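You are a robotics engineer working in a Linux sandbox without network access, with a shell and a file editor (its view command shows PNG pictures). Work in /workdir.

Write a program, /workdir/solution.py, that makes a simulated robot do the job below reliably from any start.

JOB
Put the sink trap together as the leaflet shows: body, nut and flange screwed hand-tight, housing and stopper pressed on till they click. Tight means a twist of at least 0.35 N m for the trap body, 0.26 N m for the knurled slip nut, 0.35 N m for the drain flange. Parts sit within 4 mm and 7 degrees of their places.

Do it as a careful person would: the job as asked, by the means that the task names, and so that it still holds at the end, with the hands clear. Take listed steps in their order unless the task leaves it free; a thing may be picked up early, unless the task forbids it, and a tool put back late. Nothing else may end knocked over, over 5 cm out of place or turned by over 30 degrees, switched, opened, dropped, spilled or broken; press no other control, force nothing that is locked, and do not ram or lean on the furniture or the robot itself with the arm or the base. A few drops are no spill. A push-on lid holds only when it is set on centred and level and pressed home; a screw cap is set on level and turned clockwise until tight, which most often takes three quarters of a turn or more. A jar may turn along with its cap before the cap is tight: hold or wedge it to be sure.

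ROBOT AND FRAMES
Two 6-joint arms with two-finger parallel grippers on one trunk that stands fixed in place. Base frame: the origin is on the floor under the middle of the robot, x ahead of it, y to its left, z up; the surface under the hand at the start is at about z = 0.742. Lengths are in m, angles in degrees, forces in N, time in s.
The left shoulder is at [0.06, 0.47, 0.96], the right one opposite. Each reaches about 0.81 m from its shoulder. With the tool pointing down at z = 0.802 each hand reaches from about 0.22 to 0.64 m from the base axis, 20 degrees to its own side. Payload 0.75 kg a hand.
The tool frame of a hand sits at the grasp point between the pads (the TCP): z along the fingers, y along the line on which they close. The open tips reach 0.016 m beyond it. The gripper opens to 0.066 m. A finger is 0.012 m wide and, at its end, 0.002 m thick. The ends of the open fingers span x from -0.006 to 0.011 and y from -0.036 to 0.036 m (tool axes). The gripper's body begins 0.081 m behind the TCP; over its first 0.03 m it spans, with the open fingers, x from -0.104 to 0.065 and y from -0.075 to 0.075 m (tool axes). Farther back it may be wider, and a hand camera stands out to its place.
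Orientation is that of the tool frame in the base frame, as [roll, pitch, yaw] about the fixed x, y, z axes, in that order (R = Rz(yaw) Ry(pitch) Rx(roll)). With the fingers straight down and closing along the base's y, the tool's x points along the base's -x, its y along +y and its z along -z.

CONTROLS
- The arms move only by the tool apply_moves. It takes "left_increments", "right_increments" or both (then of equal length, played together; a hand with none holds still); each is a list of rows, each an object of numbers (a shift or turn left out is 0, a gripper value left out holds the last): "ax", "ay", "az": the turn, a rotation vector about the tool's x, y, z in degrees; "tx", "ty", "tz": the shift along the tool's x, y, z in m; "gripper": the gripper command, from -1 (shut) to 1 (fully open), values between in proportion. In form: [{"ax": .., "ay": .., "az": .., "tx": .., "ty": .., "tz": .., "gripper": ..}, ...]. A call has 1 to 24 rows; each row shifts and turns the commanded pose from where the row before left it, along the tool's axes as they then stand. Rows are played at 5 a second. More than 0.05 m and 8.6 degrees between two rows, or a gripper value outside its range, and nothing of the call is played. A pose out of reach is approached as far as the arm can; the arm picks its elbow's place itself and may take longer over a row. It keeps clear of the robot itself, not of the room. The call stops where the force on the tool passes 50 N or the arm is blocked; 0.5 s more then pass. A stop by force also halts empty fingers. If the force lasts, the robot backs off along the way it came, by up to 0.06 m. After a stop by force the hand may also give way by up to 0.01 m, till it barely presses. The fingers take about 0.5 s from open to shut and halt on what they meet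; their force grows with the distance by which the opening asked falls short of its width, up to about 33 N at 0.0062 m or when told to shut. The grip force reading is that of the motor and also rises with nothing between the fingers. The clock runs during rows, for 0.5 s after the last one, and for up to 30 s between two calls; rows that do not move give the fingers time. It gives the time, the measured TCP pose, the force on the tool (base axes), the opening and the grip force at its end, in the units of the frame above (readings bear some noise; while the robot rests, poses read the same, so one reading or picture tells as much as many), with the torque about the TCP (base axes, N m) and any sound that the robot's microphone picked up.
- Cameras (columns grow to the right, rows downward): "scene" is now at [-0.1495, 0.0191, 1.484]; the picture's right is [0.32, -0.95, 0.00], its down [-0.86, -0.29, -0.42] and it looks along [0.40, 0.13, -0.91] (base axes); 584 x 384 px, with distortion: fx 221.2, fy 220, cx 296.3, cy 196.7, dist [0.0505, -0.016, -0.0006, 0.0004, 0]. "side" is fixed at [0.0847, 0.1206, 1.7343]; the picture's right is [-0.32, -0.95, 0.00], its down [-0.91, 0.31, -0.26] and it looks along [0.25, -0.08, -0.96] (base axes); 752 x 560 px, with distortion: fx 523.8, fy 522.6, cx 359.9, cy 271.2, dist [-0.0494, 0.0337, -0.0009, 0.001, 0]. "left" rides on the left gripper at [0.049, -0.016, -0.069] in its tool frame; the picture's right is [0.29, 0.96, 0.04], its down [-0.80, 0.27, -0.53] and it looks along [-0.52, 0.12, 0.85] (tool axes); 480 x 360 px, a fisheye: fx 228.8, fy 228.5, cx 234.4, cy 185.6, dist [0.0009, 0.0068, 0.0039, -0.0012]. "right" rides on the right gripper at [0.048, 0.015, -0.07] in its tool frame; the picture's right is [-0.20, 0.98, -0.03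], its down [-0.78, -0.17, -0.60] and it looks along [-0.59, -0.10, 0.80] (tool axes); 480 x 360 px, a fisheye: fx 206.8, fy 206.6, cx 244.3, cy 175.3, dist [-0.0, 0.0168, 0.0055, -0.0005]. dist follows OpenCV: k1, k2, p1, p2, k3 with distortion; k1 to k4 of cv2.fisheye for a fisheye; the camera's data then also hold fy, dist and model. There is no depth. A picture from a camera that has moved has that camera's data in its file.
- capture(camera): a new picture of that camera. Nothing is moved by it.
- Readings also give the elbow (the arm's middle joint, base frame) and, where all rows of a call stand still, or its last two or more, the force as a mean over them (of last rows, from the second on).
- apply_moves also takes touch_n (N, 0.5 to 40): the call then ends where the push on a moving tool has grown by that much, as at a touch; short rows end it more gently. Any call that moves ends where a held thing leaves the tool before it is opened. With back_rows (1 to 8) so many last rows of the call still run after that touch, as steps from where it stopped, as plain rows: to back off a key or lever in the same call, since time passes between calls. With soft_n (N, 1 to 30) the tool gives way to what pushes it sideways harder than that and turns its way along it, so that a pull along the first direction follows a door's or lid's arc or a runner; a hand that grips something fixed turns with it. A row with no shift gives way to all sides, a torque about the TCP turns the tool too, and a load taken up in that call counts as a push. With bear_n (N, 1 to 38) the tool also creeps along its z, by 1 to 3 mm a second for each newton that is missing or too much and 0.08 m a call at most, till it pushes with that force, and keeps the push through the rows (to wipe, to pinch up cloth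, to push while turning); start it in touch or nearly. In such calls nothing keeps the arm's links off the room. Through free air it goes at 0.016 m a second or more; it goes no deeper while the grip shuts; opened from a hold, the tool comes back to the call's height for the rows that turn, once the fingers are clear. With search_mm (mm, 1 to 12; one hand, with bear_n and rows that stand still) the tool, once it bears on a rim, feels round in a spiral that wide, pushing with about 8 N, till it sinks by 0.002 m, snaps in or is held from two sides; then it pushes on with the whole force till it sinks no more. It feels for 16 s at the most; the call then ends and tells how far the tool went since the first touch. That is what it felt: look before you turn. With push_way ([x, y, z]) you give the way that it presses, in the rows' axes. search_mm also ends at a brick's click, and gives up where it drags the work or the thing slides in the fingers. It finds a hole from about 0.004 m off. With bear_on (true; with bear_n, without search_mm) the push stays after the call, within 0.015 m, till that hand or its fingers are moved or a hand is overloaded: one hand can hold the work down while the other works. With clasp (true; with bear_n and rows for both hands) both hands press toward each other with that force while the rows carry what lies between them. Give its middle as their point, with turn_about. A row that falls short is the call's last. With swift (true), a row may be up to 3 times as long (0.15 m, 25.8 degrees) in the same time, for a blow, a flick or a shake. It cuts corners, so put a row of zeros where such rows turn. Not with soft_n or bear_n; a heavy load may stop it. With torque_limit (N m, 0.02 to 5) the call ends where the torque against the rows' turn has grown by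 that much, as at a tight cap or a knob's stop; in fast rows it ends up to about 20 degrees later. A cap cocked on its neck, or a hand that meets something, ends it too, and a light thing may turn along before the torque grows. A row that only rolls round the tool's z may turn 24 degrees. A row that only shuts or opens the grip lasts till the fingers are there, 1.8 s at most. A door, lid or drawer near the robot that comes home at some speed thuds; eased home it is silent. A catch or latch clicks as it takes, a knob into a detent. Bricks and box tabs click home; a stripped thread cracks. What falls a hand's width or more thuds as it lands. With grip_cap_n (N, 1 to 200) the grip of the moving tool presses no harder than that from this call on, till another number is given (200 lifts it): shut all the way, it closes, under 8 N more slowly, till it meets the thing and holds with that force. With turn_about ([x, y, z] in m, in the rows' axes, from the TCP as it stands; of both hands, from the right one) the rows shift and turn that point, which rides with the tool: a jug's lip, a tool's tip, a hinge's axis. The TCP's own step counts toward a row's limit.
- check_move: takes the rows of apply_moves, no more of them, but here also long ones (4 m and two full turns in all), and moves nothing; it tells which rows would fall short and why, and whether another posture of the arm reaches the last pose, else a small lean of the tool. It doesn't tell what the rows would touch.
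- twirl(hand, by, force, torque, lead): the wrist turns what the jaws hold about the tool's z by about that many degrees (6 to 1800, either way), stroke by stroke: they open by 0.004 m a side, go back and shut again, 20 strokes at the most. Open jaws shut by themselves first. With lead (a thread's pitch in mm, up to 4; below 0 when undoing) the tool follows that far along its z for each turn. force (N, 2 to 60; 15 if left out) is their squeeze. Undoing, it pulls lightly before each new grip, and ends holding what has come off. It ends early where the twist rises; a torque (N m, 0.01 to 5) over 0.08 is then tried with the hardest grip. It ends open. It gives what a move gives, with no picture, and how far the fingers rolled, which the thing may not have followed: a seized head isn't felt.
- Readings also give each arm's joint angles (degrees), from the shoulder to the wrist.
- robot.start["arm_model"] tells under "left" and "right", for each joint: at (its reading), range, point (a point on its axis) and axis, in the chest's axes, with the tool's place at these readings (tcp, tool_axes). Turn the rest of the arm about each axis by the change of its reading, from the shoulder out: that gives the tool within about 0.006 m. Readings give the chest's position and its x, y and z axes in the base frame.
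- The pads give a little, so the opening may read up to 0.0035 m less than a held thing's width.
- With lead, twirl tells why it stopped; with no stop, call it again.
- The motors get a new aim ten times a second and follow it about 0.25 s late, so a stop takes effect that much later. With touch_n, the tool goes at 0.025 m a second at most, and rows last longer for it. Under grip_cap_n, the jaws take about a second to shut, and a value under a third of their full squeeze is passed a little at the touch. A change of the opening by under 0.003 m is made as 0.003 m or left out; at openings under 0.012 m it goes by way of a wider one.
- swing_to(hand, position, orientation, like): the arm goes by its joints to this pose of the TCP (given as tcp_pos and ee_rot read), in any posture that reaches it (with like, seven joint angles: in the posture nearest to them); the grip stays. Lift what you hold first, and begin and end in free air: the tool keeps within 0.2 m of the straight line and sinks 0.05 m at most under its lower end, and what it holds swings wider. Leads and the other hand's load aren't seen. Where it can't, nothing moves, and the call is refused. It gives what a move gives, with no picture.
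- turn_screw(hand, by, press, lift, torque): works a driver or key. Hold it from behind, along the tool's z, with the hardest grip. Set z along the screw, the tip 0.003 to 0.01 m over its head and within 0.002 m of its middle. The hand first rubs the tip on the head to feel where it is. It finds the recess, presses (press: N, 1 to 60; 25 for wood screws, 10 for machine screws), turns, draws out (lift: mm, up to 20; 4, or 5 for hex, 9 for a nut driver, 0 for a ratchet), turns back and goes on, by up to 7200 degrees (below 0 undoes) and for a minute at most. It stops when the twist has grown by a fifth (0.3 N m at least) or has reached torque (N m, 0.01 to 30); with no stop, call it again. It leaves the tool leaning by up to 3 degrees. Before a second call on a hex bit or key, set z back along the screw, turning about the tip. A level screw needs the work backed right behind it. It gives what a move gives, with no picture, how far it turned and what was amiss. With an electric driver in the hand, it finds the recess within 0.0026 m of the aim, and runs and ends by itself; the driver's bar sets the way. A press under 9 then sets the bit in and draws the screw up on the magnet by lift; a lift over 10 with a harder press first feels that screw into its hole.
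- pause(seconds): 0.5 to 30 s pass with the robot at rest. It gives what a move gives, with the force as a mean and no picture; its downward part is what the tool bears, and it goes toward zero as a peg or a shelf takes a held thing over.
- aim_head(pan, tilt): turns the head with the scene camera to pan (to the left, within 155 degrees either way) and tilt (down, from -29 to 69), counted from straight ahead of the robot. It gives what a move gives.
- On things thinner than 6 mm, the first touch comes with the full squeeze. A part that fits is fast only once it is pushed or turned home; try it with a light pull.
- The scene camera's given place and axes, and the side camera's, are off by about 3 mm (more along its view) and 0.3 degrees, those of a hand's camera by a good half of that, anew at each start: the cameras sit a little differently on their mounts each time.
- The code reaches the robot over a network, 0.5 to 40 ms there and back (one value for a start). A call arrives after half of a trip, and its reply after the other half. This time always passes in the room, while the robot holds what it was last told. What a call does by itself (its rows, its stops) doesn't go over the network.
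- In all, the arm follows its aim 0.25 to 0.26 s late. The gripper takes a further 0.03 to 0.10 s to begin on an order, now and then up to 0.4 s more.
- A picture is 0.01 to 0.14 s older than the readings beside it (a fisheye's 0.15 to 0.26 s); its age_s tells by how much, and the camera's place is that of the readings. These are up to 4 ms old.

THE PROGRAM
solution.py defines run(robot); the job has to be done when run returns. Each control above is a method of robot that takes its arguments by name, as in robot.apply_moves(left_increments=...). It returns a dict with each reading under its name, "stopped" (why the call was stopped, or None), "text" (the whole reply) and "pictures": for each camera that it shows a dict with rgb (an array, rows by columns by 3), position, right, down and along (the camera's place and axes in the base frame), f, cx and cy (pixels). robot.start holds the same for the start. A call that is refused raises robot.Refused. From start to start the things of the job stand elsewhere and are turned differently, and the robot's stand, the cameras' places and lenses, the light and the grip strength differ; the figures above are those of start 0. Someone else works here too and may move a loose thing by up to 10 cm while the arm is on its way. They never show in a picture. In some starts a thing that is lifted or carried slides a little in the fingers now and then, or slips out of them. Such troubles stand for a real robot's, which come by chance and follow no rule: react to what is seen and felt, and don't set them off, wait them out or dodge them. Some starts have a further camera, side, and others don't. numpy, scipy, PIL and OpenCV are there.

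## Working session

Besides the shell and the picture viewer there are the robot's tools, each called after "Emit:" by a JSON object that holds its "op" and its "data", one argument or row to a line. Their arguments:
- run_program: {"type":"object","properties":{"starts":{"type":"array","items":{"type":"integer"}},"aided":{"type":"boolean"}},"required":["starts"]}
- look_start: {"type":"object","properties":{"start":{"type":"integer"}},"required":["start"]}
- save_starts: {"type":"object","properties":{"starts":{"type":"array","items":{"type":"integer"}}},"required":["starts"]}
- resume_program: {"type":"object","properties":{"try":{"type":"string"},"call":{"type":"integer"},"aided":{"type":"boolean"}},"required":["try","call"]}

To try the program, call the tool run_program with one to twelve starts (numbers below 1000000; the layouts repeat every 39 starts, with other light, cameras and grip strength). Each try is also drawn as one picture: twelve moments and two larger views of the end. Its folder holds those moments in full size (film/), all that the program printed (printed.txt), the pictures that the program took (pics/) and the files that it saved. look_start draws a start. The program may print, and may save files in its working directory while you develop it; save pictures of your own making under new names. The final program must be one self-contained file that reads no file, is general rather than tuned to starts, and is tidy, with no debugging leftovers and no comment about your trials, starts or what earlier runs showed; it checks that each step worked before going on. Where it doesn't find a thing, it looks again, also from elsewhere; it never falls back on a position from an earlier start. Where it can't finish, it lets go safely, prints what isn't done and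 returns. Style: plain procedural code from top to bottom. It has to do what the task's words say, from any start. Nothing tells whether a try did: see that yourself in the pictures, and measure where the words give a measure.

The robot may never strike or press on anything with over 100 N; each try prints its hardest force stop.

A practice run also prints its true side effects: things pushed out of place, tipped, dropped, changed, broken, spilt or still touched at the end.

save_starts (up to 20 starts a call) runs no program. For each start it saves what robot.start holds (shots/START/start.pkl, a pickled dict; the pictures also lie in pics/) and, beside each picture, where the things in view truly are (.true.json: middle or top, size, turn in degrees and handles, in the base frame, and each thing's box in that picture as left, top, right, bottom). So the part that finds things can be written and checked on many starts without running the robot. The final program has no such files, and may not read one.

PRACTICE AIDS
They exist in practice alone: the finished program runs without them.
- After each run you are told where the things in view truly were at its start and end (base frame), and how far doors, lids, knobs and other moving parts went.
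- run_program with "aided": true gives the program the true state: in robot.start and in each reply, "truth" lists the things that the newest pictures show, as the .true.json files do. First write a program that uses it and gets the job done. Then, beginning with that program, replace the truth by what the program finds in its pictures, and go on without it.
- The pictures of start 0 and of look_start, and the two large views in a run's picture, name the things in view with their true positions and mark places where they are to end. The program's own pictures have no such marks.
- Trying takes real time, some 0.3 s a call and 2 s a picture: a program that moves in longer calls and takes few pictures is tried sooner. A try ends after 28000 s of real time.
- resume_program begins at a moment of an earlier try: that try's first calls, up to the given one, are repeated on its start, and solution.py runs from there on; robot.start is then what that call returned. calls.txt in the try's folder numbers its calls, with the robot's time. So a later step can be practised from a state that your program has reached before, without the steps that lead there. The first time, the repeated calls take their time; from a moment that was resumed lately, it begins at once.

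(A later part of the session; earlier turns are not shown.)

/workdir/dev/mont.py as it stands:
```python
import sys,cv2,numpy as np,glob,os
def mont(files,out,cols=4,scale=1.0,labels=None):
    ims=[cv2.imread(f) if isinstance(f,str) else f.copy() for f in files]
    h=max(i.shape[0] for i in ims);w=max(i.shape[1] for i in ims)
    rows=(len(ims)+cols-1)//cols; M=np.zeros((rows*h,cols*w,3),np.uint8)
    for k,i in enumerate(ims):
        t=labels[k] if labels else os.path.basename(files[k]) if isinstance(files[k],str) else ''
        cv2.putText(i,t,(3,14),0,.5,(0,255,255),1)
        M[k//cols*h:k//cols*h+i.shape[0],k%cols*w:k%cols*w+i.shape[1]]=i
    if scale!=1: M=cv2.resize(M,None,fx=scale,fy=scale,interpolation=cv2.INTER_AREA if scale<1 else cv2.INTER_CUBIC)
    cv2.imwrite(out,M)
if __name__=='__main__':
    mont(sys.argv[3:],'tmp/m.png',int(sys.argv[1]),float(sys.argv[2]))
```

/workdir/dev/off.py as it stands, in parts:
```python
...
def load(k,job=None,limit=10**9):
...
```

```bash
cd /workdir && cat src/60_moves.py src/70_look.py dev/logger.py dev/harness.py
```

```text
# ---------------------------------------------------------------- moving clear of things

TIP = np.array([4 * MM, 0, 16 * MM])
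HAND_BOXES = np.array([[(-36, -76, -112), (31, 76, -75)], [(-112, -22, -136), (-36, 22, -96)],
                       [(36, -29, -92), (64, 29, -64)], [(-42, -42, -230), (42, 42, -112)]]) * MM


def hand_points(gap):
    """Points that fill the fingers, and points that fill the rest of the hand, in the tool's frame."""
    fingers = [hull[:4] * k + hull[4:] * (1 - k) for hull in finger_hulls(gap) for k in np.linspace(0, 1, 5)]
    fingers += [(level[:2] + level[2:]) / 2 for level in fingers]
    boxes = [np.stack(np.meshgrid(*[np.linspace(a, b, int((b - a) / 0.022) + 2) for a, b in box.T]), -1)
             for box in HAND_BOXES]
    return np.vstack(fingers), np.vstack([box.reshape(-1, 3) for box in boxes])


def part_points(job, part):
    """Points round a part, in its own frame."""
    ring = np.array([heading(angle) for angle in np.arange(12) * 30 * DEG])
    points = [outer * ring + z * UP for _, outer, low, high in part.shape[:, :4] for z in (low, high)]
    if part.name == "body":
        points.append(ring[:, ::-1] * 15 * MM + [48 * MM, 0, 28 * MM])
    return np.vstack(points) * job.scale


def load_points(job, arm):
    return apply(arm.holds.frame, part_points(job, arm.holds)) if arm.holds else np.zeros((0, 3))


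def distance_to(job, part, points):
    local = apply(inverse(place_of(part)), points) / job.scale
    radius, z = length(local[:, :2]), local[:, 2]
    gaps = [(radius - outer, np.maximum(low - z, z - high)) for _, outer, low, high in part.shape[:, :4]]
    if part.name == "body":
        gaps.append((np.hypot(local[:, 1], z - 28 * MM) - 15 * MM, abs(local[:, 0] - 24 * MM) - 24 * MM))
    gaps = np.moveaxis(gaps, 1, 2)
    return (length(np.maximum(gaps, 0)) + np.minimum(gaps.max(2), 0)).min() * job.scale


def clearance(job, arm, tool, gap, skip=(), load=None):
    """Room between a hand at this pose, with any load in it, and everything round it."""
    fingers, body = hand_points(gap)
    if load is not None:
        fingers = np.vstack([fingers, load])
    points = apply(tool, np.vstack([fingers, body]))
    room = [points[len(fingers):, 2].min() - job.board - 8 * MM,
            length(np.maximum(abs(apply(inverse(job.leaflet.frame), points)) - job.leaflet.half, 0)).min()]
    return min(room + [distance_to(job, part, points) for part in job.parts.values()
                       if part.hand is None and part.name not in skip])


def nearest_posture(arm, tool, near):
    """Joint angles for a pose, drawn in toward the shoulder if it is out of reach."""
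    inward = unit((arm.shoulder - tool[:3, 3]) * [1, 1, 0])
    for draw in np.arange(0, 0.2, 0.004):
        q = solve(arm, shifted(tool, inward * draw), near)
        if q is not None:
            return q
    return PARKED


def eased(arm, first, last, step):
    """Joint angles from first to last, gently at both ends."""
    one, two = chain(arm, first)[0], chain(arm, last)[0]
    count = int(max(length(two[:3, 3] - one[:3, 3]) / step, abs(last - first).max() / (6 * DEG))) + 1
    return [first + (last - first) * (1 - np.cos(np.pi * k / count)) / 2 for k in range(1, count + 1)]


def travel(job, arm, goal):
    """Go to a tool pose: up, across at the lowest height that clears everything, and down."""
    first = true_angles(arm)
    last = nearest_posture(arm, goal, None)
    ends = [chain(arm, q)[0] for q in (first, last)]
    load = load_points(job, arm)
    for height in job.board + np.arange(0.04, 0.38, 0.03):
        rise, over = [nearest_posture(arm, shifted(tool, UP * max(height - tool[2, 3], 0)), q)
                      for tool, q in zip(ends, (first, last))]
        if all(clearance(job, arm, chain(arm, q)[0], arm.gap, load=load) > 10 * MM
               for q in [rise] + eased(arm, rise, over, 20 * MM)):
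            break
    stops = [first, rise, over, last]
    path = [q for one, two in zip(stops, stops[1:]) for q in eased(arm, one, two, 20 * MM)]
    if follow(job, arm, path)["stopped"]:
        raise RuntimeError("the %s arm was stopped on its way" % arm.name)


def settle(job, arm, goal, way=-UP, lead_in=4 * MM, within=0.3 * MM):
    """Creep up to a pose along a line, taking out the sideways error on the way."""
    for left in [lead_in, lead_in / 2] + [0] * 5:
        glide(job, arm, shifted(goal, -way * left), 5 * MM)
        miss = apply(goal, TIP) - apply(tool_pose(arm), TIP)
        if left == 0 and length(np.cross(miss, way)) < within and length(miss) < 3 * within:
            break
    return miss


def grip_pose(frame, height, yaw, lean):
    """Tool pose with the fingertips at this height on the axis of a part's frame."""
    rotation = turn_onto(UP, frame[:3, 2]) @ about(2, yaw) @ about(1, -lean) @ FINGERS_DOWN
    return pose(rotation, apply(frame, (height + 6 * MM) * UP) - rotation @ (TIP - 6 * MM * UP))


def top_of(job, part):
    return apply(place_of(part), part.shape[-1, 3] * job.scale * UP)


def outward(arm, point):
    return np.arctan2(*(point - arm.shoulder)[1::-1])


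def viewpoints(job, arm, parts):
    """Two tool poses, well apart, from which the hand's camera sees much of the parts' outlines."""
    now, target, options = true_angles(arm), top_of(job, parts[0]), []
    tool, load = tool_pose(arm), load_points(job, arm)
    shot = Record(arm=arm, lens=arm.lens, gap=arm.gap, clear=None, reads={a.name: a.read for a in job.arms})
    for lean in (0, 15, 30):
        yaw = outward(arm, target)
        rotation = about(2, yaw) @ about(1, -lean * DEG) @ FINGERS_DOWN
        lowest = (np.vstack([hand_points(arm.gap)[0], load]) @ rotation[2]).min()
        for back in (-50, -25, 0, 25, 50):
            for aside in (-60, -30, 30, 60):
                place = target + about(2, yaw) @ [-back * MM, aside * MM, 16 * MM - lowest]
                q = solve(arm, pose(rotation, place))
                if q is None or clearance(job, arm, pose(rotation, place), arm.gap, load=load) < 10 * MM:
                    continue
                shot.reads[arm.name] = q - joint_errors(arm, q) @ arm.errors[:9]
                eye = camera_pose(shot)[:3, 3]
                seen = sum(len(in_sight(job, shot, part, job.parts.values(), 6 * MM)[0]) for part in parts)
                options.append((seen / length(eye - target), unit(eye - target), pose(rotation, place)))
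    pairs = [(one, two) for k, one in enumerate(options) for two in options[:k]]
    if not pairs:
        raise RuntimeError("the %s hand can't get a view of the %s" % (arm.name, parts[0].name))
    best = max(pairs, key=lambda p: p[0][0] * p[1][0] * min(length(p[0][1] - p[1][1]), 0.6))
    return sorted((option[2] for option in best), key=lambda view: length(view[:3, 3] - tool[:3, 3]))


def two_views(job, arm, parts):
    shots = []
    for view in viewpoints(job, arm, parts):
        travel(job, arm, view)
        shots.append(snap(job, arm))
    return shots
import pickle, time, numpy as np
class Logged:
    """Development proxy: appends every call and reply (without pixels) to log.pkl."""
    def __init__(self, robot):
        self._r=robot; self.start=robot.start; self.Refused=robot.Refused; self.n=0
        self._f=open('log.pkl','wb'); self.truth={}
        self._put('start',{},robot.start)
    def _put(self,name,k,r):
        for t in r.get('truth') or []: self.truth[t['name']]=dict(t,n=self.n)
        r=dict(r); r['pictures']={c:{a:b for a,b in p.items() if a!='rgb'} for c,p in r.get('pictures',{}).items()}
        pickle.dump((self.n,name,k,r),self._f); self._f.flush()
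    def note(self,tag,**k):
        pickle.dump((self.n,'note:'+tag,k,{}),self._f); self._f.flush()
    def __getattr__(self,name):
        def call(**k):
            self.n+=1
            try: r=getattr(self._r,name)(**k)
            except self.Refused as e:
                self._put(name,k,{'refused':str(e)}); raise
            self._put(name,k,r); return r
        return call
def read(d):
    out=[]
    with open(d+'/log.pkl','rb') as f:
        while True:
            try: out.append(pickle.load(f))
            except EOFError: return out
LONG={'cup':'trap cup','strainer':'hair strainer','gasket':'black gasket','body':'trap body','pipe':'inlet pipe','washer':'blue slip washer','nut':'knurled slip nut','housing':'brass drain housing','seal':'red basin seal','flange':'drain flange','stopper':'pop-up stopper'}
SCALES=[.93,.948,1.056,.948,.927,.962,.945,.929,1.079,1.023,1.041,.931,.931,1.021,.948,1.072,1.079,1.021,.946,.999,1.033,.967,1.04,1.019,1.072,.931]
def true_part(truth,name,s):
    t=truth[LONG[name]]; c=np.array(t['centre'],float); y=(t['yaw']+90)*DEG
    if name=='body': c=c-10.2*MM*s*heading(y)
    c[2]-=SHAPES[name][-1][3]*MM*s/2
    return make_part(name,pose(about(2,y),c))
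def tilt_of(F): return angle_between(F[:3,2],UP)/DEG
np.set_printoptions(precision=2,suppress=True,linewidth=220,sign=' ',floatmode='fixed')
import pickle,copy,time
def checkpoint(job):
    r=job.robot; sh=getattr(job,'shots',None); job.robot=None; job.shots=None
    pickle.dump(job,open('state_%d.pkl'%r.n,'wb')); job.robot=r; job.shots=sh; print('checkpoint',r.n)
def restore(robot,run,n):
    job=pickle.load(open('/workdir/runs/%s/state_%d.pkl'%(run,n),'rb')); job.robot=Logged(robot); job.robot.n=n
    for p in job.parts.values(): p.shape=np.array(SHAPES[p.name])*MM
    return job
def near_views(shots,p,n=8):
    c=p.frame[:3,3]+UP*p.shape[-1,3]
    v=[s for s in shots if sample(clear_view(s),project(s,c[None]))[0]>0]
    return sorted(v,key=lambda s:length(camera_pose(s)[:3,3]-c))[:n]
def parts_from_truth(job,shots,truth):
    job.scale=truth['inlet pipe']['size'][2]/.075
    off=np.zeros(3)
    for it in range(3):
        job.parts={}; d=[]
        for n in SHAPES:
            p=true_part(truth,n,job.scale); c=p.frame[:3,3].copy(); p.frame[:3,3]+=off
            fit_parts(job,near_views(shots,p),[p],doubt=(5,3,2)[it]*MM,tilt=(8 if truth[LONG[n]].get('tilt',0)>3 else .1)*DEG,size=.01 if it==1 and n in('seal','gasket') else 1e-5); job.parts[n]=p; d.append(p.frame[:3,3]-c)
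        off=np.median(d,0)
    job.off=off; job.board=job.parts['seal'].frame[2,3]-7.5*MM
    t=truth['sink trap leaflet']; job.leaflet=Record(frame=pose(about(2,(t['yaw']+90)*DEG)@about(1,36*DEG),t['centre']),half=np.array([.005,.21,.165]))
def setup(robot):
    robot=Logged(robot); s=robot.start
    job=Record(robot=robot,arms=[make_arm(s,h) for h in('left','right')]); take_readings(job,s)
    for a in job.arms: swing(job,a,PARKED)
    shots=[x for a in job.arms for x in survey(job,a)]
    calibrate(job,shots); parts_from_truth(job,shots,robot.truth); print('scale',job.scale,'off',job.off/MM)
    checkpoint(job); return job
def state(job,arm,tag=''):
    T=tool_pose(arm); r=job.reply
    snd=[l for l in r['text'].split('\n') if 'ound' in l or 'click' in l or 'hear' in l]
    print(job.robot.n,tag,'tip',(apply(T,TIP)-[0,0,job.board])/MM,'gap %.1f gf %.1f'%(arm.gap/MM,r[arm.name+'_gripper_force']),'F',arm.force,'M',arm.moment,'dq',(arm.aim-arm.read)/DEG,r['stopped'] or '',*snd)
```

```bash
cd /workdir && cat tmp/x0.py tmp/e10.py dev/off.py dev/looks.py
```

```text
TIPZ=dict(cup=20,strainer=43,gasket=-1.5,body=45.5,pipe=55,washer=-1,nut=2,housing=17,seal=0,flange=14,stopper=18)
def width(job,p,z): return 2*job.scale*max(o for i,o,l,h in p.shape[:,:4] if h>z*MM)
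def outward(arm,c): return np.arctan2(*(c-arm.shoulder)[1::-1])
def look(job,arm,parts,tag,doubt=2*MM,tilt=.1*DEG):
    sh=snap(job,arm); b=place_of(parts[0]).copy()
    sc=fit_parts(job,[sh],parts,list(job.parts.values()),doubt=doubt,tilt=tilt); a=place_of(parts[0])
    print(job.robot.n,tag,parts[0].name,'score %.2f'%sc,'moved',(a[:3,3]-b[:3,3])/MM,'tilt',a[:2,2]/DEG)
    job.robot.note('look',errors=[x.errors for x in job.arms],scale=job.scale,fit=[p.name for p in parts],parts={p.name:(p.frame,p.hand and p.hand.name) for p in job.parts.values()},label=tag)
    return sh
def pick(job,arm,name,lean=0,yaw=None,cap=200,z=None):
    p=job.parts[name]; z=TIPZ[name] if z is None else z
    yaw=outward(arm,p.frame[:3,3]) if yaw is None else yaw*DEG
    G=lambda:grip_pose(p.frame,z*MM*job.scale,yaw,lean*DEG)
    up=(p.shape[-1,3]-z*MM)*job.scale+15*MM
    set_fingers(job,arm,OPEN); travel(job,arm,shifted(G(),UP*up)); look(job,arm,[p],'pre')
    set_fingers(job,arm,width(job,p,z)+12*MM)
    print('miss',settle(job,arm,G())/MM)
    set_fingers(job,arm,0,grip_cap_n=cap); state(job,arm,'shut w=%.1f'%(width(job,p,z)/MM))
    p.frame=inverse(tool_pose(arm))@p.frame; p.hand=arm; arm.holds=p
    look(job,arm,[p],'gripped',tilt=3*DEG)
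    glide(job,arm,shifted(tool_pose(arm),UP*25*MM),5*MM); state(job,arm,'lifted')
    look(job,arm,[p],'lifted',tilt=3*DEG); print('in hand',p.frame[:3,3]/MM,p.frame[:3,2])
def over(job,arm,base,z,yaw=None):
    """tool pose that puts the held part's underside at height z on base's axis"""
    p=arm.holds; yaw=outward(arm,base[:3,3]) if yaw is None else yaw*DEG
    R=about(2,yaw)@FINGERS_DOWN; R=turn_onto(R@p.frame[:3,2],base[:3,2])@R
    return pose(R,apply(base,z*UP)-R@p.frame[:3,3])
def release(job,arm,extra=8*MM):
    p=arm.holds; p.frame=place_of(p); p.hand=None; arm.holds=None
    set_fingers(job,arm,arm.gap+extra); state(job,arm,'released')
def lower(job,arm,seen,z0,z1,yaw=None,step=2):
    base=job.parts['cup'].frame; p=arm.holds; seen=[job.parts[n] for n in seen]
    H=over(job,arm,base,z0*MM*job.scale+15*MM,yaw)
    travel(job,arm,shifted(H,-unit(H[:3,0]*[1,1,0])*25*MM)); look(job,arm,[p],'hover',tilt=3*DEG); look(job,arm,seen,'target')
    base=shifted(seen[0].frame,UP*(base[2,3]-seen[0].frame[2,3]))
    glide(job,arm,over(job,arm,base,z0*MM*job.scale+10*MM,yaw),5*MM)
    print('miss',settle(job,arm,over(job,arm,base,z0*MM*job.scale+2*MM,yaw))/MM)
    for z in np.arange(z0,z1-.1,-step):
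        glide(job,arm,over(job,arm,base,z*MM*job.scale,yaw),1*MM,free=False)
        state(job,arm,'z %.0f at %s'%(z,apply(inverse(base),place_of(p)[:3,3])/MM/job.scale))
    return base
def leave(job,arm,dz=50*MM):
    glide(job,arm,shifted(tool_pose(arm),UP*dz),8*MM); set_fingers(job,arm,OPEN); snap(job,arm)
def tell(job,*names):
    T=job.robot.truth; c=true_part(T,'cup',job.scale).frame[:3,3]
    for n in names:
        if LONG[n] in T: t=T[LONG[n]]; print('  true',n,(true_part(T,n,job.scale).frame[:3,3]-(c if n!='cup' else 0))/MM/(job.scale if n!='cup' else 1),'yaw',t['yaw'],'tilt',t.get('tilt'),'@',t['n'])
def raw(job,arm,aims,rest=2,**o):
    rows=[]
    for a in aims: rows+=rows_between(arm,arm.aim,a); arm.aim=a
    return take_readings(job,job.robot.apply_moves(**{arm.name+'_increments':rows+[{'tz':0.}]*rest},**o))
K=np.array([43,200,200,78,37,10.4])
def pick_ring(job,arm,name,lean,yaw,z):
    p=job.parts[name]; side=np.sign(arm.mount[1,3])
    def G():
        Rm=about(2,yaw*DEG)@about(1,-lean*DEG)@FINGERS_DOWN
        w=p.frame[:3,3]-side*Rm[:,1]*p.shape[0,:2].mean()*job.scale+UP*(z+4.5*np.sin(lean*DEG))*MM
        return pose(Rm,w-Rm@TIP)
    set_fingers(job,arm,16*MM); travel(job,arm,shifted(G(),UP*20*MM)); look(job,arm,[p],'pre')
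    print('miss',settle(job,arm,G(),within=.6*MM)/MM); look(job,arm,[p],'down')
    set_fingers(job,arm,0,grip_cap_n=200); raw(job,arm,[],3); state(job,arm,'shut')
    p.frame=inverse(tool_pose(arm))@p.frame; p.hand=arm; arm.holds=p
    look(job,arm,[p],'gripped',tilt=10*DEG)
    glide(job,arm,shifted(tool_pose(arm),UP*25*MM),5*MM); state(job,arm,'lifted')
    look(job,arm,[p],'lifted',tilt=10*DEG,doubt=3*MM); print('in hand',p.frame[:3,3]/MM,p.frame[:3,2])
def lower_ring(job,arm,seen,top,tilt):
    p=arm.holds; seen=[job.parts[n] for n in seen]; side=np.sign(p.frame[1,3])
    def P(dz,off):
        c=seen[0].frame[:3,3].copy(); c[2]+=seen[0].shape[-1,3]*job.scale
        Rm=about(2,outward(arm,c))@FINGERS_DOWN; far=side*Rm[:,1]
        Rm=turn_onto(Rm@p.frame[:3,2],unit(UP+far*np.tan(tilt*DEG)))@Rm
        T=pose(Rm,c+far*off*MM-Rm@p.frame[:3,3]); low=min(apply(T,TIP+[d,0,0])[2] for d in(-.0045,.0045))
        return shifted(T,UP*(c[2]+dz*MM-low))
    travel(job,arm,P(25,3)); look(job,arm,[p],'hover',tilt=10*DEG); look(job,arm,seen,'target')
    for dz,off in((14,3),(9,3),(6,2),(4,.5),(2,-.5),(.5,-1)):
        glide(job,arm,P(dz,off),2*MM); print(dz,off,'miss',(apply(tool_pose(arm),TIP)-apply(P(dz,off),TIP))/MM)
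        if dz in(9,4,.5): look(job,arm,[p],'dz%g'%dz,tilt=10*DEG)
def seat(job,arm,name,z):
    p=job.parts[name]; p.frame=pose(turn_onto(p.frame[:3,2],UP)@p.frame[:3,:3],job.parts['cup'].frame[:3,3]+UP*z*MM*job.scale); look(job,arm,[p],'seat')
def spin(job,arm,deg,step,f=0,show=True):
    for k in range(int(abs(deg/step))):
        raw(job,arm,[arm.aim+np.eye(6)[5]*step*DEG],1)
        if show: state(job,arm,'roll %.0f'%(arm.read[5]/DEG))
        if abs(arm.moment[2])>.6: return True
def push(job,arm,f):
    J=jacobian(arm,true_angles(arm),apply(tool_pose(arm),TIP)); raw(job,arm,[arm.aim-J[2]*f/K]); state(job,arm,'push %g'%f)

def look2(job,arm,parts,tag,doubt=3*MM,tilt=.1*DEG,shots=None):
    if not hasattr(arm,'lens'): snap(job,arm)
    shots=shots or two_views(job,arm,parts); b=place_of(parts[0]).copy()
    if doubt>2*MM: rough_fit(job,shots,parts,list(job.parts.values()),3*doubt,doubt); doubt=1*MM
    sc=fit_parts(job,shots,parts,list(job.parts.values()),doubt=doubt,tilt=tilt); a=place_of(parts[0])
    print(job.robot.n,tag,parts[0].name,'score %.2f'%sc,'moved',(a[:3,3]-b[:3,3])/MM,'tilt',a[:2,2]/DEG,'z %.1f'%((a[2,3]-job.board)/MM/job.scale))
    job.robot.note('look',errors=[x.errors for x in job.arms],scale=job.scale,fit=[p.name for p in parts],parts={p.name:(p.frame,p.hand and p.hand.name) for p in job.parts.values()},label=tag,count=len(shots))
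    return shots
def lower(job,arm,seen,z0,z1,yaw=None,step=2,dx=0,dy=0):
    base=job.parts['cup'].frame; p=arm.holds; seen=[job.parts[n] for n in seen]
    sh=look2(job,arm,seen,'target',doubt=5*MM); look2(job,arm,[p],'held',doubt=1*MM,tilt=1*DEG,shots=sh)
    base=pose(np.eye(3),np.r_[seen[0].frame[:2,3],job.parts['cup'].frame[2,3]]); aim=shifted(base,np.array([dx,dy,0])*MM)
    travel(job,arm,over(job,arm,aim,z0*MM*job.scale+14*MM,yaw))
    for z in np.r_[z0+np.array([11,8,6,4,2]),np.arange(z0,z1-.1,-step)]:
        glide(job,arm,over(job,arm,aim,z*MM*job.scale,yaw),1.5*MM,free=z>z0+1)
        if z<z0+3: state(job,arm,'z %.0f at %s'%(z,apply(inverse(base),place_of(p)[:3,3])/MM/job.scale))
    return base
def twist(job,arm,base,deg,step,f):
    """turn about the base's axis while pressing"""
    T=tool_pose(arm); side=arm.side.copy(); q=true_angles(arm)
    for k in range(1,int(abs(deg/step))+1):
        q=solve(arm,swung(T,about(2,-step*k*DEG),base[:3,3]),q); J=jacobian(arm,q,base[:3,3]); arm.side=np.array([0,1,0,0,0,np.sign(step)])
        raw(job,arm,[q+lead(arm,q)-J[2]*f/K],1); state(job,arm,'roll %.0f'%(arm.read[5]/DEG))
        if abs(arm.moment[2])>.6: return True
def run(robot):
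    job=restore(robot,'014_start2',179); L,R=job.arms
    for n in('cup','strainer','gasket'): job.parts[n].frame[:2,3]=np.array([.416,-.024])+job.off[:2]
    base=lower(job,R,['cup'],52,46,yaw=200); snap(job,R); tell(job,'cup','body','gasket'); checkpoint(job)
    for k in range(5): twist(job,R,base,60,20,3); snap(job,R); tell(job,'cup','body')
    checkpoint(job)
"""Offline helpers: load a run's log and pictures as the program had them."""
import sys,glob,pickle,json,time
sys.path.insert(0,'/workdir/dev')
from harn import *
from logger import read
from mont import mont
np.set_printoptions(precision=2,suppress=True,linewidth=220,sign=' ',floatmode='fixed')
def rundir(k):
    if isinstance(k,str) and "_" in k: return "/workdir/runs/%03d_start%s"%(int(k.split("_")[0]),k.split("_")[1])
    return glob.glob(f'/workdir/runs/{int(k):03d}_*')[0]
def load(k,job=None,limit=10**9):
    d=rundir(k); L=read(d); s=L[0][3]
    files=sorted((f for f in glob.glob(d+'/pics/*.png') if '/000_' not in f),key=lambda f:int(f.split('/')[-1].split('_')[0]))
    ncap=sum(x[1]=='capture' for x in L); files=files[len(files)-ncap:]
    if job is None: job=Record(arms=[make_arm(s,h) for h in('left','right')],truth={})
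    shots=[];i=0; job.notes=[]
    for n,name,kw,r in L:
        if name.startswith('note:'): job.notes.append((n,name[5:],kw,len(shots)))
        for t in r.get('truth') or []: job.truth.setdefault(t['name'],t)
        if 'left_tcp_pos' in r: take_readings(job,r)
        if name=='capture':
            c=kw['camera']; f=files[i]; i+=1; assert f.endswith(c+'.png')
            if c not in('left','right'): continue
            if len(shots)>=limit: break
            r['pictures'][c]['rgb']=cv2.imread(f)[...,::-1]
            job.robot=Record(capture=lambda camera:r)
            sh=snap(job,job.arms[c=='right']); sh.n=n; sh.file=f; sh.truth={t['name']:t for t in r.get('truth') or []}; shots.append(sh)
    return job,shots
def crop(shot,c,half=.04,px=400,up=UP):
    """Pinhole view centred on point c; returns the picture and a projector."""
    C=camera_pose(shot); e=C[:3,3]; z=unit(c-e); x=unit(np.cross(z,up)); y=np.cross(z,x); d=length(c-e)
    g=(np.arange(px)-(px-1)/2)*2*half/px; a,b=np.meshgrid(g,g)
    uv=project(shot,c+a[...,None]*x+b[...,None]*y).astype('f4')
    im=cv2.remap(np.ascontiguousarray(shot.rgb[...,::-1]),uv,None,cv2.INTER_CUBIC)
    def pr(P):
        v=P-e; return np.stack([v@x,v@y],-1)/(v@z)[...,None]*d*px/2/half+(px-1)/2
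    return im,pr
def loadcal(k):
    job,shots=load(k); e,reads,r=pickle.load(open(f'/workdir/tmp/cal_{k}.pkl','rb'))
    for a,x in zip(job.arms,e): a.errors=x
    for s,x in zip(shots,reads): s.reads[s.arm.name]=x
    job.cal=r; job.scale=SCALES[int(k.split('_')[1])]
    return job,shots
def overlay(job,shot,parts,half=.04,px=300,others=(),c=None):
    F=place_of(parts[0],shot); c=apply(F,UP*parts[0].shape[-1,3]*job.scale*.6) if c is None else c
    im,pr=crop(shot,c,half,px,up=np.array([.01,0,1]))
    for p in parts:
        e=edges_near(job,shot,p,[*parts,*others]); w,_=likeness(e,.6)
        for u,k in zip(pr(e.points),w): cv2.circle(im,np.round(u*16).astype(int).tolist(),14,(0,255,0) if k>.3 else (255,0,255),-1,cv2.LINE_AA,4)
    return im
def views(shots,p,n=8):
    c=p.frame[:3,3]+UP*p.shape[-1,3]
    v=[s for s in shots if sample(clear_view(s),project(s,c[None]))[0]>0]
    return sorted(v,key=lambda s:length(camera_pose(s)[:3,3]-c))[:n]
"""looks.py RUN [first last]: overlay of every noted fit"""
from off import *
def replay(k):
    d=rundir(k); L=read(d); st=glob.glob(d+'/state_*.pkl') or glob.glob('/workdir/runs/*_'+d.split('_')[-1]+'/state_*.pkl')
    job=pickle.load(open(st[0],'rb')); job.truth={}
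    job,shots=load(k,job)
    for n,tag,kw,i in job.notes:
        if tag!='look': continue
        for a,e in zip(job.arms,kw['errors']): a.errors=e
        job.scale=kw['scale']
        for nm,(F,h) in kw['parts'].items():
            job.parts[nm]=p=make_part(nm,F); p.hand=h and job.arms[h=='right']
        for k in range(kw.get('count',2 if kw['label'] in('target','held') else 1),0,-1): yield job,shots[i-k],kw,n
if __name__=='__main__':
    a,b=(int(sys.argv[2]),int(sys.argv[3])) if len(sys.argv)>2 else (0,1e9); ims=[];lab=[]
    for job,sh,kw,n in replay(sys.argv[1]):
        if a<=n<=b: ims.append(overlay(job,sh,[job.parts[x] for x in kw['fit']],.055,320,list(job.parts.values()))); lab.append('%d %s'%(n,kw['label']))
    mont(ims,'/workdir/tmp/m.png',5,1,lab)
```

View /workdir/start0/pics/000_side.png

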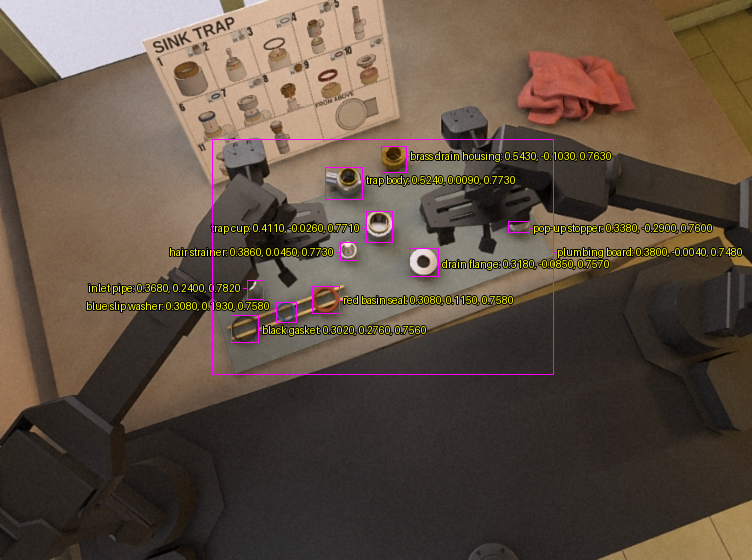

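```bash
cd /workdir && ls runs/017_start2 runs/017_start2/* | head -60; cat runs/017_start2/printed.txt | cut -c1-220 | tail -40; ls tmp/*.png pics; cat dev/mont.py; python3 -c "
import json;print(json.dumps(json.load(open('shots/2/pics/000_scene.true.json')),indent=0)[:6000])" 2>/dev/null | tr '\n' ' ' | cut -c1-5000; ls shots/2 shots/2/pics
```

```text
runs/017_start2/calls.txt
runs/017_start2/film.png
runs/017_start2/log.pkl
runs/017_start2/printed.txt
runs/017_start2/solution.py
runs/017_start2/state_196.pkl

runs/017_start2:
calls.txt
film
film.png
log.pkl
pics
printed.txt
solution.py
state_196.pkl

runs/017_start2/film:
00_198s.png
01_198s.png
02_210s.png
03_210s.png
04_210s.png
05_221s.png
06_221s.png
07_234s.png
08_234s.png
09_234s.png
10_234s.png
11_234s.png

runs/017_start2/pics:
213_right.json
213_right.png
214_right.json
214_right.png
216_right.json
216_right.png
218_right.json
218_right.png
232_right.json
232_right.png
236_right.json
236_right.png
241_right.json
241_right.png
184 target cup score 0.44 moved [ 0.78  0.67  1.64] tilt [-0.05  0.01] z 0.1
184 held body score 0.40 moved [-1.48 -0.37  0.04] tilt [ -9.11 -11.47] z 71.2
191 z 54 at [  0.50   0.64  53.93] tip [422.64 -23.36 106.01] gap 40.0 gf 29.5 F [-4.10 -5.50 -1.40] M [ 0.09 -0.12 -0.02] dq [ 0.08 -0.60 -0.79 -0.25  0.37  0.16] 
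192 z 52 at [  0.26   0.03  54.00] tip [422.43 -23.81 106.08] gap 40.0 gf 30.1 F [-3.70 -4.70 -0.70] M [ 0.16 -0.08  0.00] dq [ 0.15 -0.56 -0.45 -0.32  0.02  0.20] 
193 z 50 at [ 0.20 -0.00 53.89] tip [422.42 -23.81 105.97] gap 40.0 gf 29.6 F [-3.20 -4.70  1.40] M [ 0.03 -0.01  0.01] dq [ 0.19 -0.59 -0.01 -0.33 -0.54  0.21] 
194 z 48 at [  1.44   1.07  53.81] tip [423.51 -22.80 105.89] gap 40.0 gf 30.1 F [ 0.20  0.50  2.10] M [-0.09  0.08  0.00] dq [ 0.17 -0.69  0.58 -0.23 -0.77  0.19] 
195 z 46 at [  0.40   0.93  48.48] tip [422.38 -22.76 100.27] gap 39.8 gf 30.0 F [ 1.60  2.70  6.10] M [-0.05  0.13  0.01] dq [ 0.02 -0.75  0.01  0.15 -0.29  0.04] 
  true cup [417.00 -23.00 751.57] yaw -101.0 tilt 1 @ 196
  true body [  0.59   0.49  49.19] yaw 38.0 tilt 1 @ 196
  true gasket [  0.00   0.00  46.30] yaw -45.0 tilt 1 @ 196
checkpoint 196
197 roll -133 tip [418.21 -18.58 100.28] gap 39.8 gf 29.9 F [-0.80  1.60  2.40] M [ 0.20 -0.04  0.06] dq [-0.56 -0.54  0.08 -0.36 -0.06  0.68] 
198 roll -114 tip [416.97 -16.92 100.20] gap 39.8 gf 30.1 F [-6.10 -2.90  1.70] M [ 0.37 -0.11  0.07] dq [-0.77 -0.67  0.30 -0.48  0.01  0.89] 
199 roll -93 tip [418.59 -18.53 100.39] gap 39.8 gf 30.3 F [ 0.30  3.60  0.90] M [ 0.12 -0.05  0.06] dq [-0.70 -0.68  0.36 -0.17  0.04  0.66] 
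  true cup [413.00 -17.00 751.57] yaw -158.0 tilt 0 @ 200
  true body [ 1.08 -0.04 49.19] yaw -21.0 tilt 0 @ 200
201 roll -74 tip [421.97 -19.13 100.16] gap 39.8 gf 29.9 F [-5.00 -7.20  2.10] M [-0.01 -0.02  0.13] dq [ 0.09 -0.32 -0.41  0.10  0.12  0.74] 
202 roll -55 tip [421.95 -17.92 100.06] gap 39.8 gf 29.1 F [-4.90 -6.40  2.10] M [ 0.05 -0.03  0.12] dq [-0.11 -0.37 -0.33 -0.06  0.01  0.96] 
203 roll -35 tip [422.69 -17.71  99.98] gap 39.6 gf 29.6 F [-6.50 -6.90  2.60] M [ 0.22 -0.02  0.08] dq [-0.24 -0.80  0.48 -0.15 -0.55  0.84] 
  true cup [418.00 -17.00 751.57] yaw 150.0 tilt 0 @ 204
  true body [  0.35   0.30  49.19] yaw -81.0 tilt 0 @ 204
Traceback (most recent call last):
  File "solution.py", line 1041, in run
    for k in range(5): twist(job,R,base,60,20,3); snap(job,R); tell(job,'cup','body')
                       ~~~~~^^^^^^^^^^^^^^^^^^^^
  File "solution.py", line 1034, in twist
    q=solve(arm,swung(T,about(2,-step*k*DEG),base[:3,3]),q); J=jacobian(arm,q,base[:3,3]); arm.side=np.array([0,1,0,0,0,np.sign(step)])
                                                               ~~~~~~~~^^^^^^^^^^^^^^^^^^
  File "solution.py", line 124, in jacobian
    _, axes, points = chain(arm, q)
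                      ~~~~~^^^^^^^^
  File "solution.py", line 112, in chain
    waist = about(2, q[0])
                     ~^^^
TypeError: 'NoneType' object is not subscriptable
tmp/a.png
tmp/b.png
tmp/c.png
tmp/m.png
tmp/m2.png

pics:
import sys,cv2,numpy as np,glob,os
def mont(files,out,cols=4,scale=1.0,labels=None):
    ims=[cv2.imread(f) if isinstance(f,str) else f.copy() for f in files]
    h=max(i.shape[0] for i in ims);w=max(i.shape[1] for i in ims)
    rows=(len(ims)+cols-1)//cols; M=np.zeros((rows*h,cols*w,3),np.uint8)
    for k,i in enumerate(ims):
        t=labels[k] if labels else os.path.basename(files[k]) if isinstance(files[k],str) else ''
        cv2.putText(i,t,(3,14),0,.5,(0,255,255),1)
        M[k//cols*h:k//cols*h+i.shape[0],k%cols*w:k%cols*w+i.shape[1]]=i
    if scale!=1: M=cv2.resize(M,None,fx=scale,fy=scale,interpolation=cv2.INTER_AREA if scale<1 else cv2.INTER_CUBIC)
    cv2.imwrite(out,M)
if __name__=='__main__':
    mont(sys.argv[3:],'tmp/m.png',int(sys.argv[1]),float(sys.argv[2]))
{ "time_s": 0.0, "things": [ { "name": "trap cup", "centre": [ 0.419, -0.024, 0.779 ], "size": [ 0.057, 0.057, 0.055 ], "yaw": -100.0, "tilt": 0, "foot_top_z": [ 0.751, 0.806 ], "box": [ 260, 217, 281, 241 ] }, { "name": "hair strainer", "centre": [ 0.484, -0.032, 0.781 ], "size": [ 0.036, 0.036, 0.059 ], "yaw": 93.0, "tilt": 0, "foot_top_z": [ 0.751, 0.81 ], "box": [ 265, 204, 278, 219 ] }, { "name": "black gasket", "centre": [ 0.4, 0.291, 0.76 ], "size": [ 0.057, 0.057, 0.003 ], "yaw": -69.0, "tilt": 0, "foot_top_z": [ 0.759, 0.762 ], "box": [ 150, 242, 171, 260 ] }, { "name": "inlet pipe", "centre": [ 0.552, 0.211, 0.791 ], "size": [ 0.034, 0.034, 0.079 ], "yaw": -22.0, "tilt": 0, "foot_top_z": [ 0.751, 0.831 ], "box": [ 183, 189, 200, 213 ] }, { "name": "blue slip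 washer", "centre": [ 0.393, 0.201, 0.762 ], "size": [ 0.041, 0.041, 0.006 ], "yaw": 109.0, "tilt": 0, "foot_top_z": [ 0.759, 0.765 ], "box": [ 185, 242, 200, 256 ] }, { "name": "red basin seal", "centre": [ 0.385, 0.122, 0.762 ], "size": [ 0.057, 0.057, 0.007 ], "yaw": -94.0, "tilt": 0, "foot_top_z": [ 0.759, 0.766 ], "box": [ 211, 238, 232, 257 ] }, { "name": "trap body", "centre": [ 0.345, -0.085, 0.781 ], "size": [ 0.057, 0.079, 0.059 ], "yaw": -104.0, "tilt": 0, "foot_top_z": [ 0.751, 0.81 ], "box": [ 284, 232, 305, 265 ] }, { "name": "knurled slip nut", "centre": [ 0.561, 0.022, 0.761 ], "size": [ 0.052, 0.052, 0.019 ], "yaw": 38.0, "tilt": 0, "foot_top_z": [ 0.751, 0.77 ], "box": [ 245, 191, 261, 207 ] }, { "name": "brass drain housing", "centre": [ 0.553, -0.133, 0.772 ], "size": [ 0.057, 0.057, 0.041 ], "yaw": 160.0, "tilt": 0, "foot_top_z": [ 0.751, 0.792 ], "box": [ 291, 185, 309, 203 ] }, { "name": "drain flange", "centre": [ 0.487, -0.179, 0.762 ], "size": [ 0.061, 0.061, 0.022 ], "yaw": -21.0, "tilt": 0, "foot_top_z": [ 0.751, 0.773 ], "box": [ 308, 200, 328, 216 ] }, { "name": "pop-up stopper", "centre": [ 0.271, -0.243, 0.76 ], "size": [ 0.051, 0.051, 0.029 ], "yaw": -157.0, "tilt": 0, "foot_top_z": [ 0.746, 0.774 ], "box": [ 347, 257, 366, 275 ] }, { "name": "plumbing board", "centre": [ 0.442, -0.003, 0.752 ], "size": [ 0.677, 0.278, 0.013 ], "yaw": -94.0, "tilt": 0, "foot_top_z": [ 0.746, 0.759 ], "box": [ 138, 191, 386, 280 ] }, { "name": "sink trap leaflet", "centre": [ 0.754, -0.028, 0.878 ], "size": [ 0.42, 0.193, 0.265 ], "yaw": -91.0, "tilt": 0, "foot_top_z": [ 0.746, 1.011 ], "box": [ 191, 85, 324, 186 ] } ] } 
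shots/2:
pics
start.pkl

shots/2/pics:
000_left.json
000_left.png
000_left.true.json
000_right.json
000_right.png
000_right.true.json
000_scene.json
000_scene.png
000_scene.true.json
000_side.json
000_side.png
000_side.true.json
```

```bash
cd /workdir && cat tmp/leaf.py | head -50; cat dev/cam.py | head -40
```

```text
import sys; sys.path.insert(0,'dev')
from cam import *; from kin0 import *
s,S,arms,pairs=pickle.load(open('tmp/ba1.pkl','rb')); T,X=pickle.load(open('tmp/ba4.pkl','rb'))
L=X[(X[:,0]>.66)&(X[:,0]<.9)&(abs(X[:,1]+.058)<.22)&(X[:,2]>.75)&(X[:,2]<1.02)]
for _ in range(4):
    c=L.mean(0); n=np.linalg.svd(L-c)[2][2]; e=(L-c)@n; L=L[abs(e)<2.5*e.std()]
n*=np.sign(n[2]); u=np.cross([0,0,1],n); u/=np.linalg.norm(u); v=np.cross(u,n)
a,b=np.meshgrid(np.arange(-.24,.24,.00027),np.arange(-.17,.19,.00027)); P=c+a[...,None]*u+b[...,None]*v
acc=0;W=0
for p,t in zip(S,T):
    if p['cam'] not in arms or p['q'][4]>0: continue
    st=np.max([cv2.imread(q['file']).min(2) for q in S if q['cam']==p['cam']][::3],0) if 0 else None
    im=cv2.imread(p['file']); Xc=(P-t[:3,3])@t[:3,:3]; uv=proj(p,Xc).astype('f4')
    dark=(cv2.GaussianBlur(im[...,2].astype('f4')-im[...,0]*.9,(0,0),2)<20).astype('u1'); dark=cv2.dilate(cv2.morphologyEx(dark,cv2.MORPH_OPEN,np.ones((11,11))),np.ones((25,25)))
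    w=cv2.remap(1-dark,uv,None,0)*(.2/np.linalg.norm(Xc,axis=2))**10
    acc=acc+cv2.remap(im,uv,None,cv2.INTER_CUBIC)*w[...,None]; W=W+w
cv2.imwrite('tmp/m.png',acc/(W[...,None]+1e-9))
import numpy as np, json, pickle, cv2
from scipy.spatial.transform import Rotation as Ro
np.set_printoptions(precision=4,suppress=True,linewidth=200)
def camR(p):
    R=np.array([p['right'],p['down'],p['along']],float).T
    u,_,v=np.linalg.svd(R); return u@v
def proj(p,X):
    X=np.asarray(X,float); d=p['dist']
    if p['model']=='fisheye':
        r=np.hypot(X[...,0],X[...,1])+1e-12; th=np.arctan2(r,X[...,2]); t2=th*th
        k=th*(1+t2*(d[0]+t2*(d[1]+t2*(d[2]+t2*d[3]))))/r
        x,y=X[...,0]*k,X[...,1]*k
    else:
        a,b=X[...,0]/X[...,2],X[...,1]/X[...,2]; r2=a*a+b*b; k=1+r2*(d[0]+r2*(d[1]+r2*d[4]))
        x=a*k+2*d[2]*a*b+d[3]*(r2+2*a*a); y=b*k+d[2]*(r2+2*b*b)+2*d[3]*a*b
    return np.stack([p['cx']+p['f']*x,p['cy']+p['fy']*y],-1)
def rays(p,uv):
    uv=np.asarray(uv,float); d=p['dist']
    x=(uv[...,0]-p['cx'])/p['f']; y=(uv[...,1]-p['cy'])/p['fy']
    if p['model']=='fisheye':
        r=np.hypot(x,y)+1e-12; th=r.copy()
        for _ in range(12):
            t2=th*th; th=r/(1+t2*(d[0]+t2*(d[1]+t2*(d[2]+t2*d[3]))))
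        return np.stack([x/r*np.sin(th),y/r*np.sin(th),np.cos(th)],-1)
    n=cv2.undistortPoints(np.stack([x,y],-1).reshape(-1,1,2),np.eye(3),np.array(d,float)).reshape(uv.shape)
    v=np.concatenate([n,np.ones(n.shape[:-1]+(1,))],-1); return v/np.linalg.norm(v,axis=-1,keepdims=True)
def shots(d):
    import glob
    from logger import read
    L=read(d); files=sorted((f for f in glob.glob(d+'/pics/*.png') if '/000_' not in f),key=lambda f:int(f.split('/')[-1].split('_')[0]))
    out=[];k=0; cmd={}
    for n,name,kw,r in L:
        if 'left_tcp_pos' in r: last=r
        if name=='note:at': cmd[kw['h']]=kw['cmd']
        if name=='capture':
            c=kw['camera']; p=dict(r['pictures'][c]); assert files[k].endswith(c+'.png')
            p.update(file=files[k],cam=c,reading=last,n=n,cmd=cmd.get(c),truth=r.get('truth')); k+=1; out.append(p)
    return L[0][3],out
```

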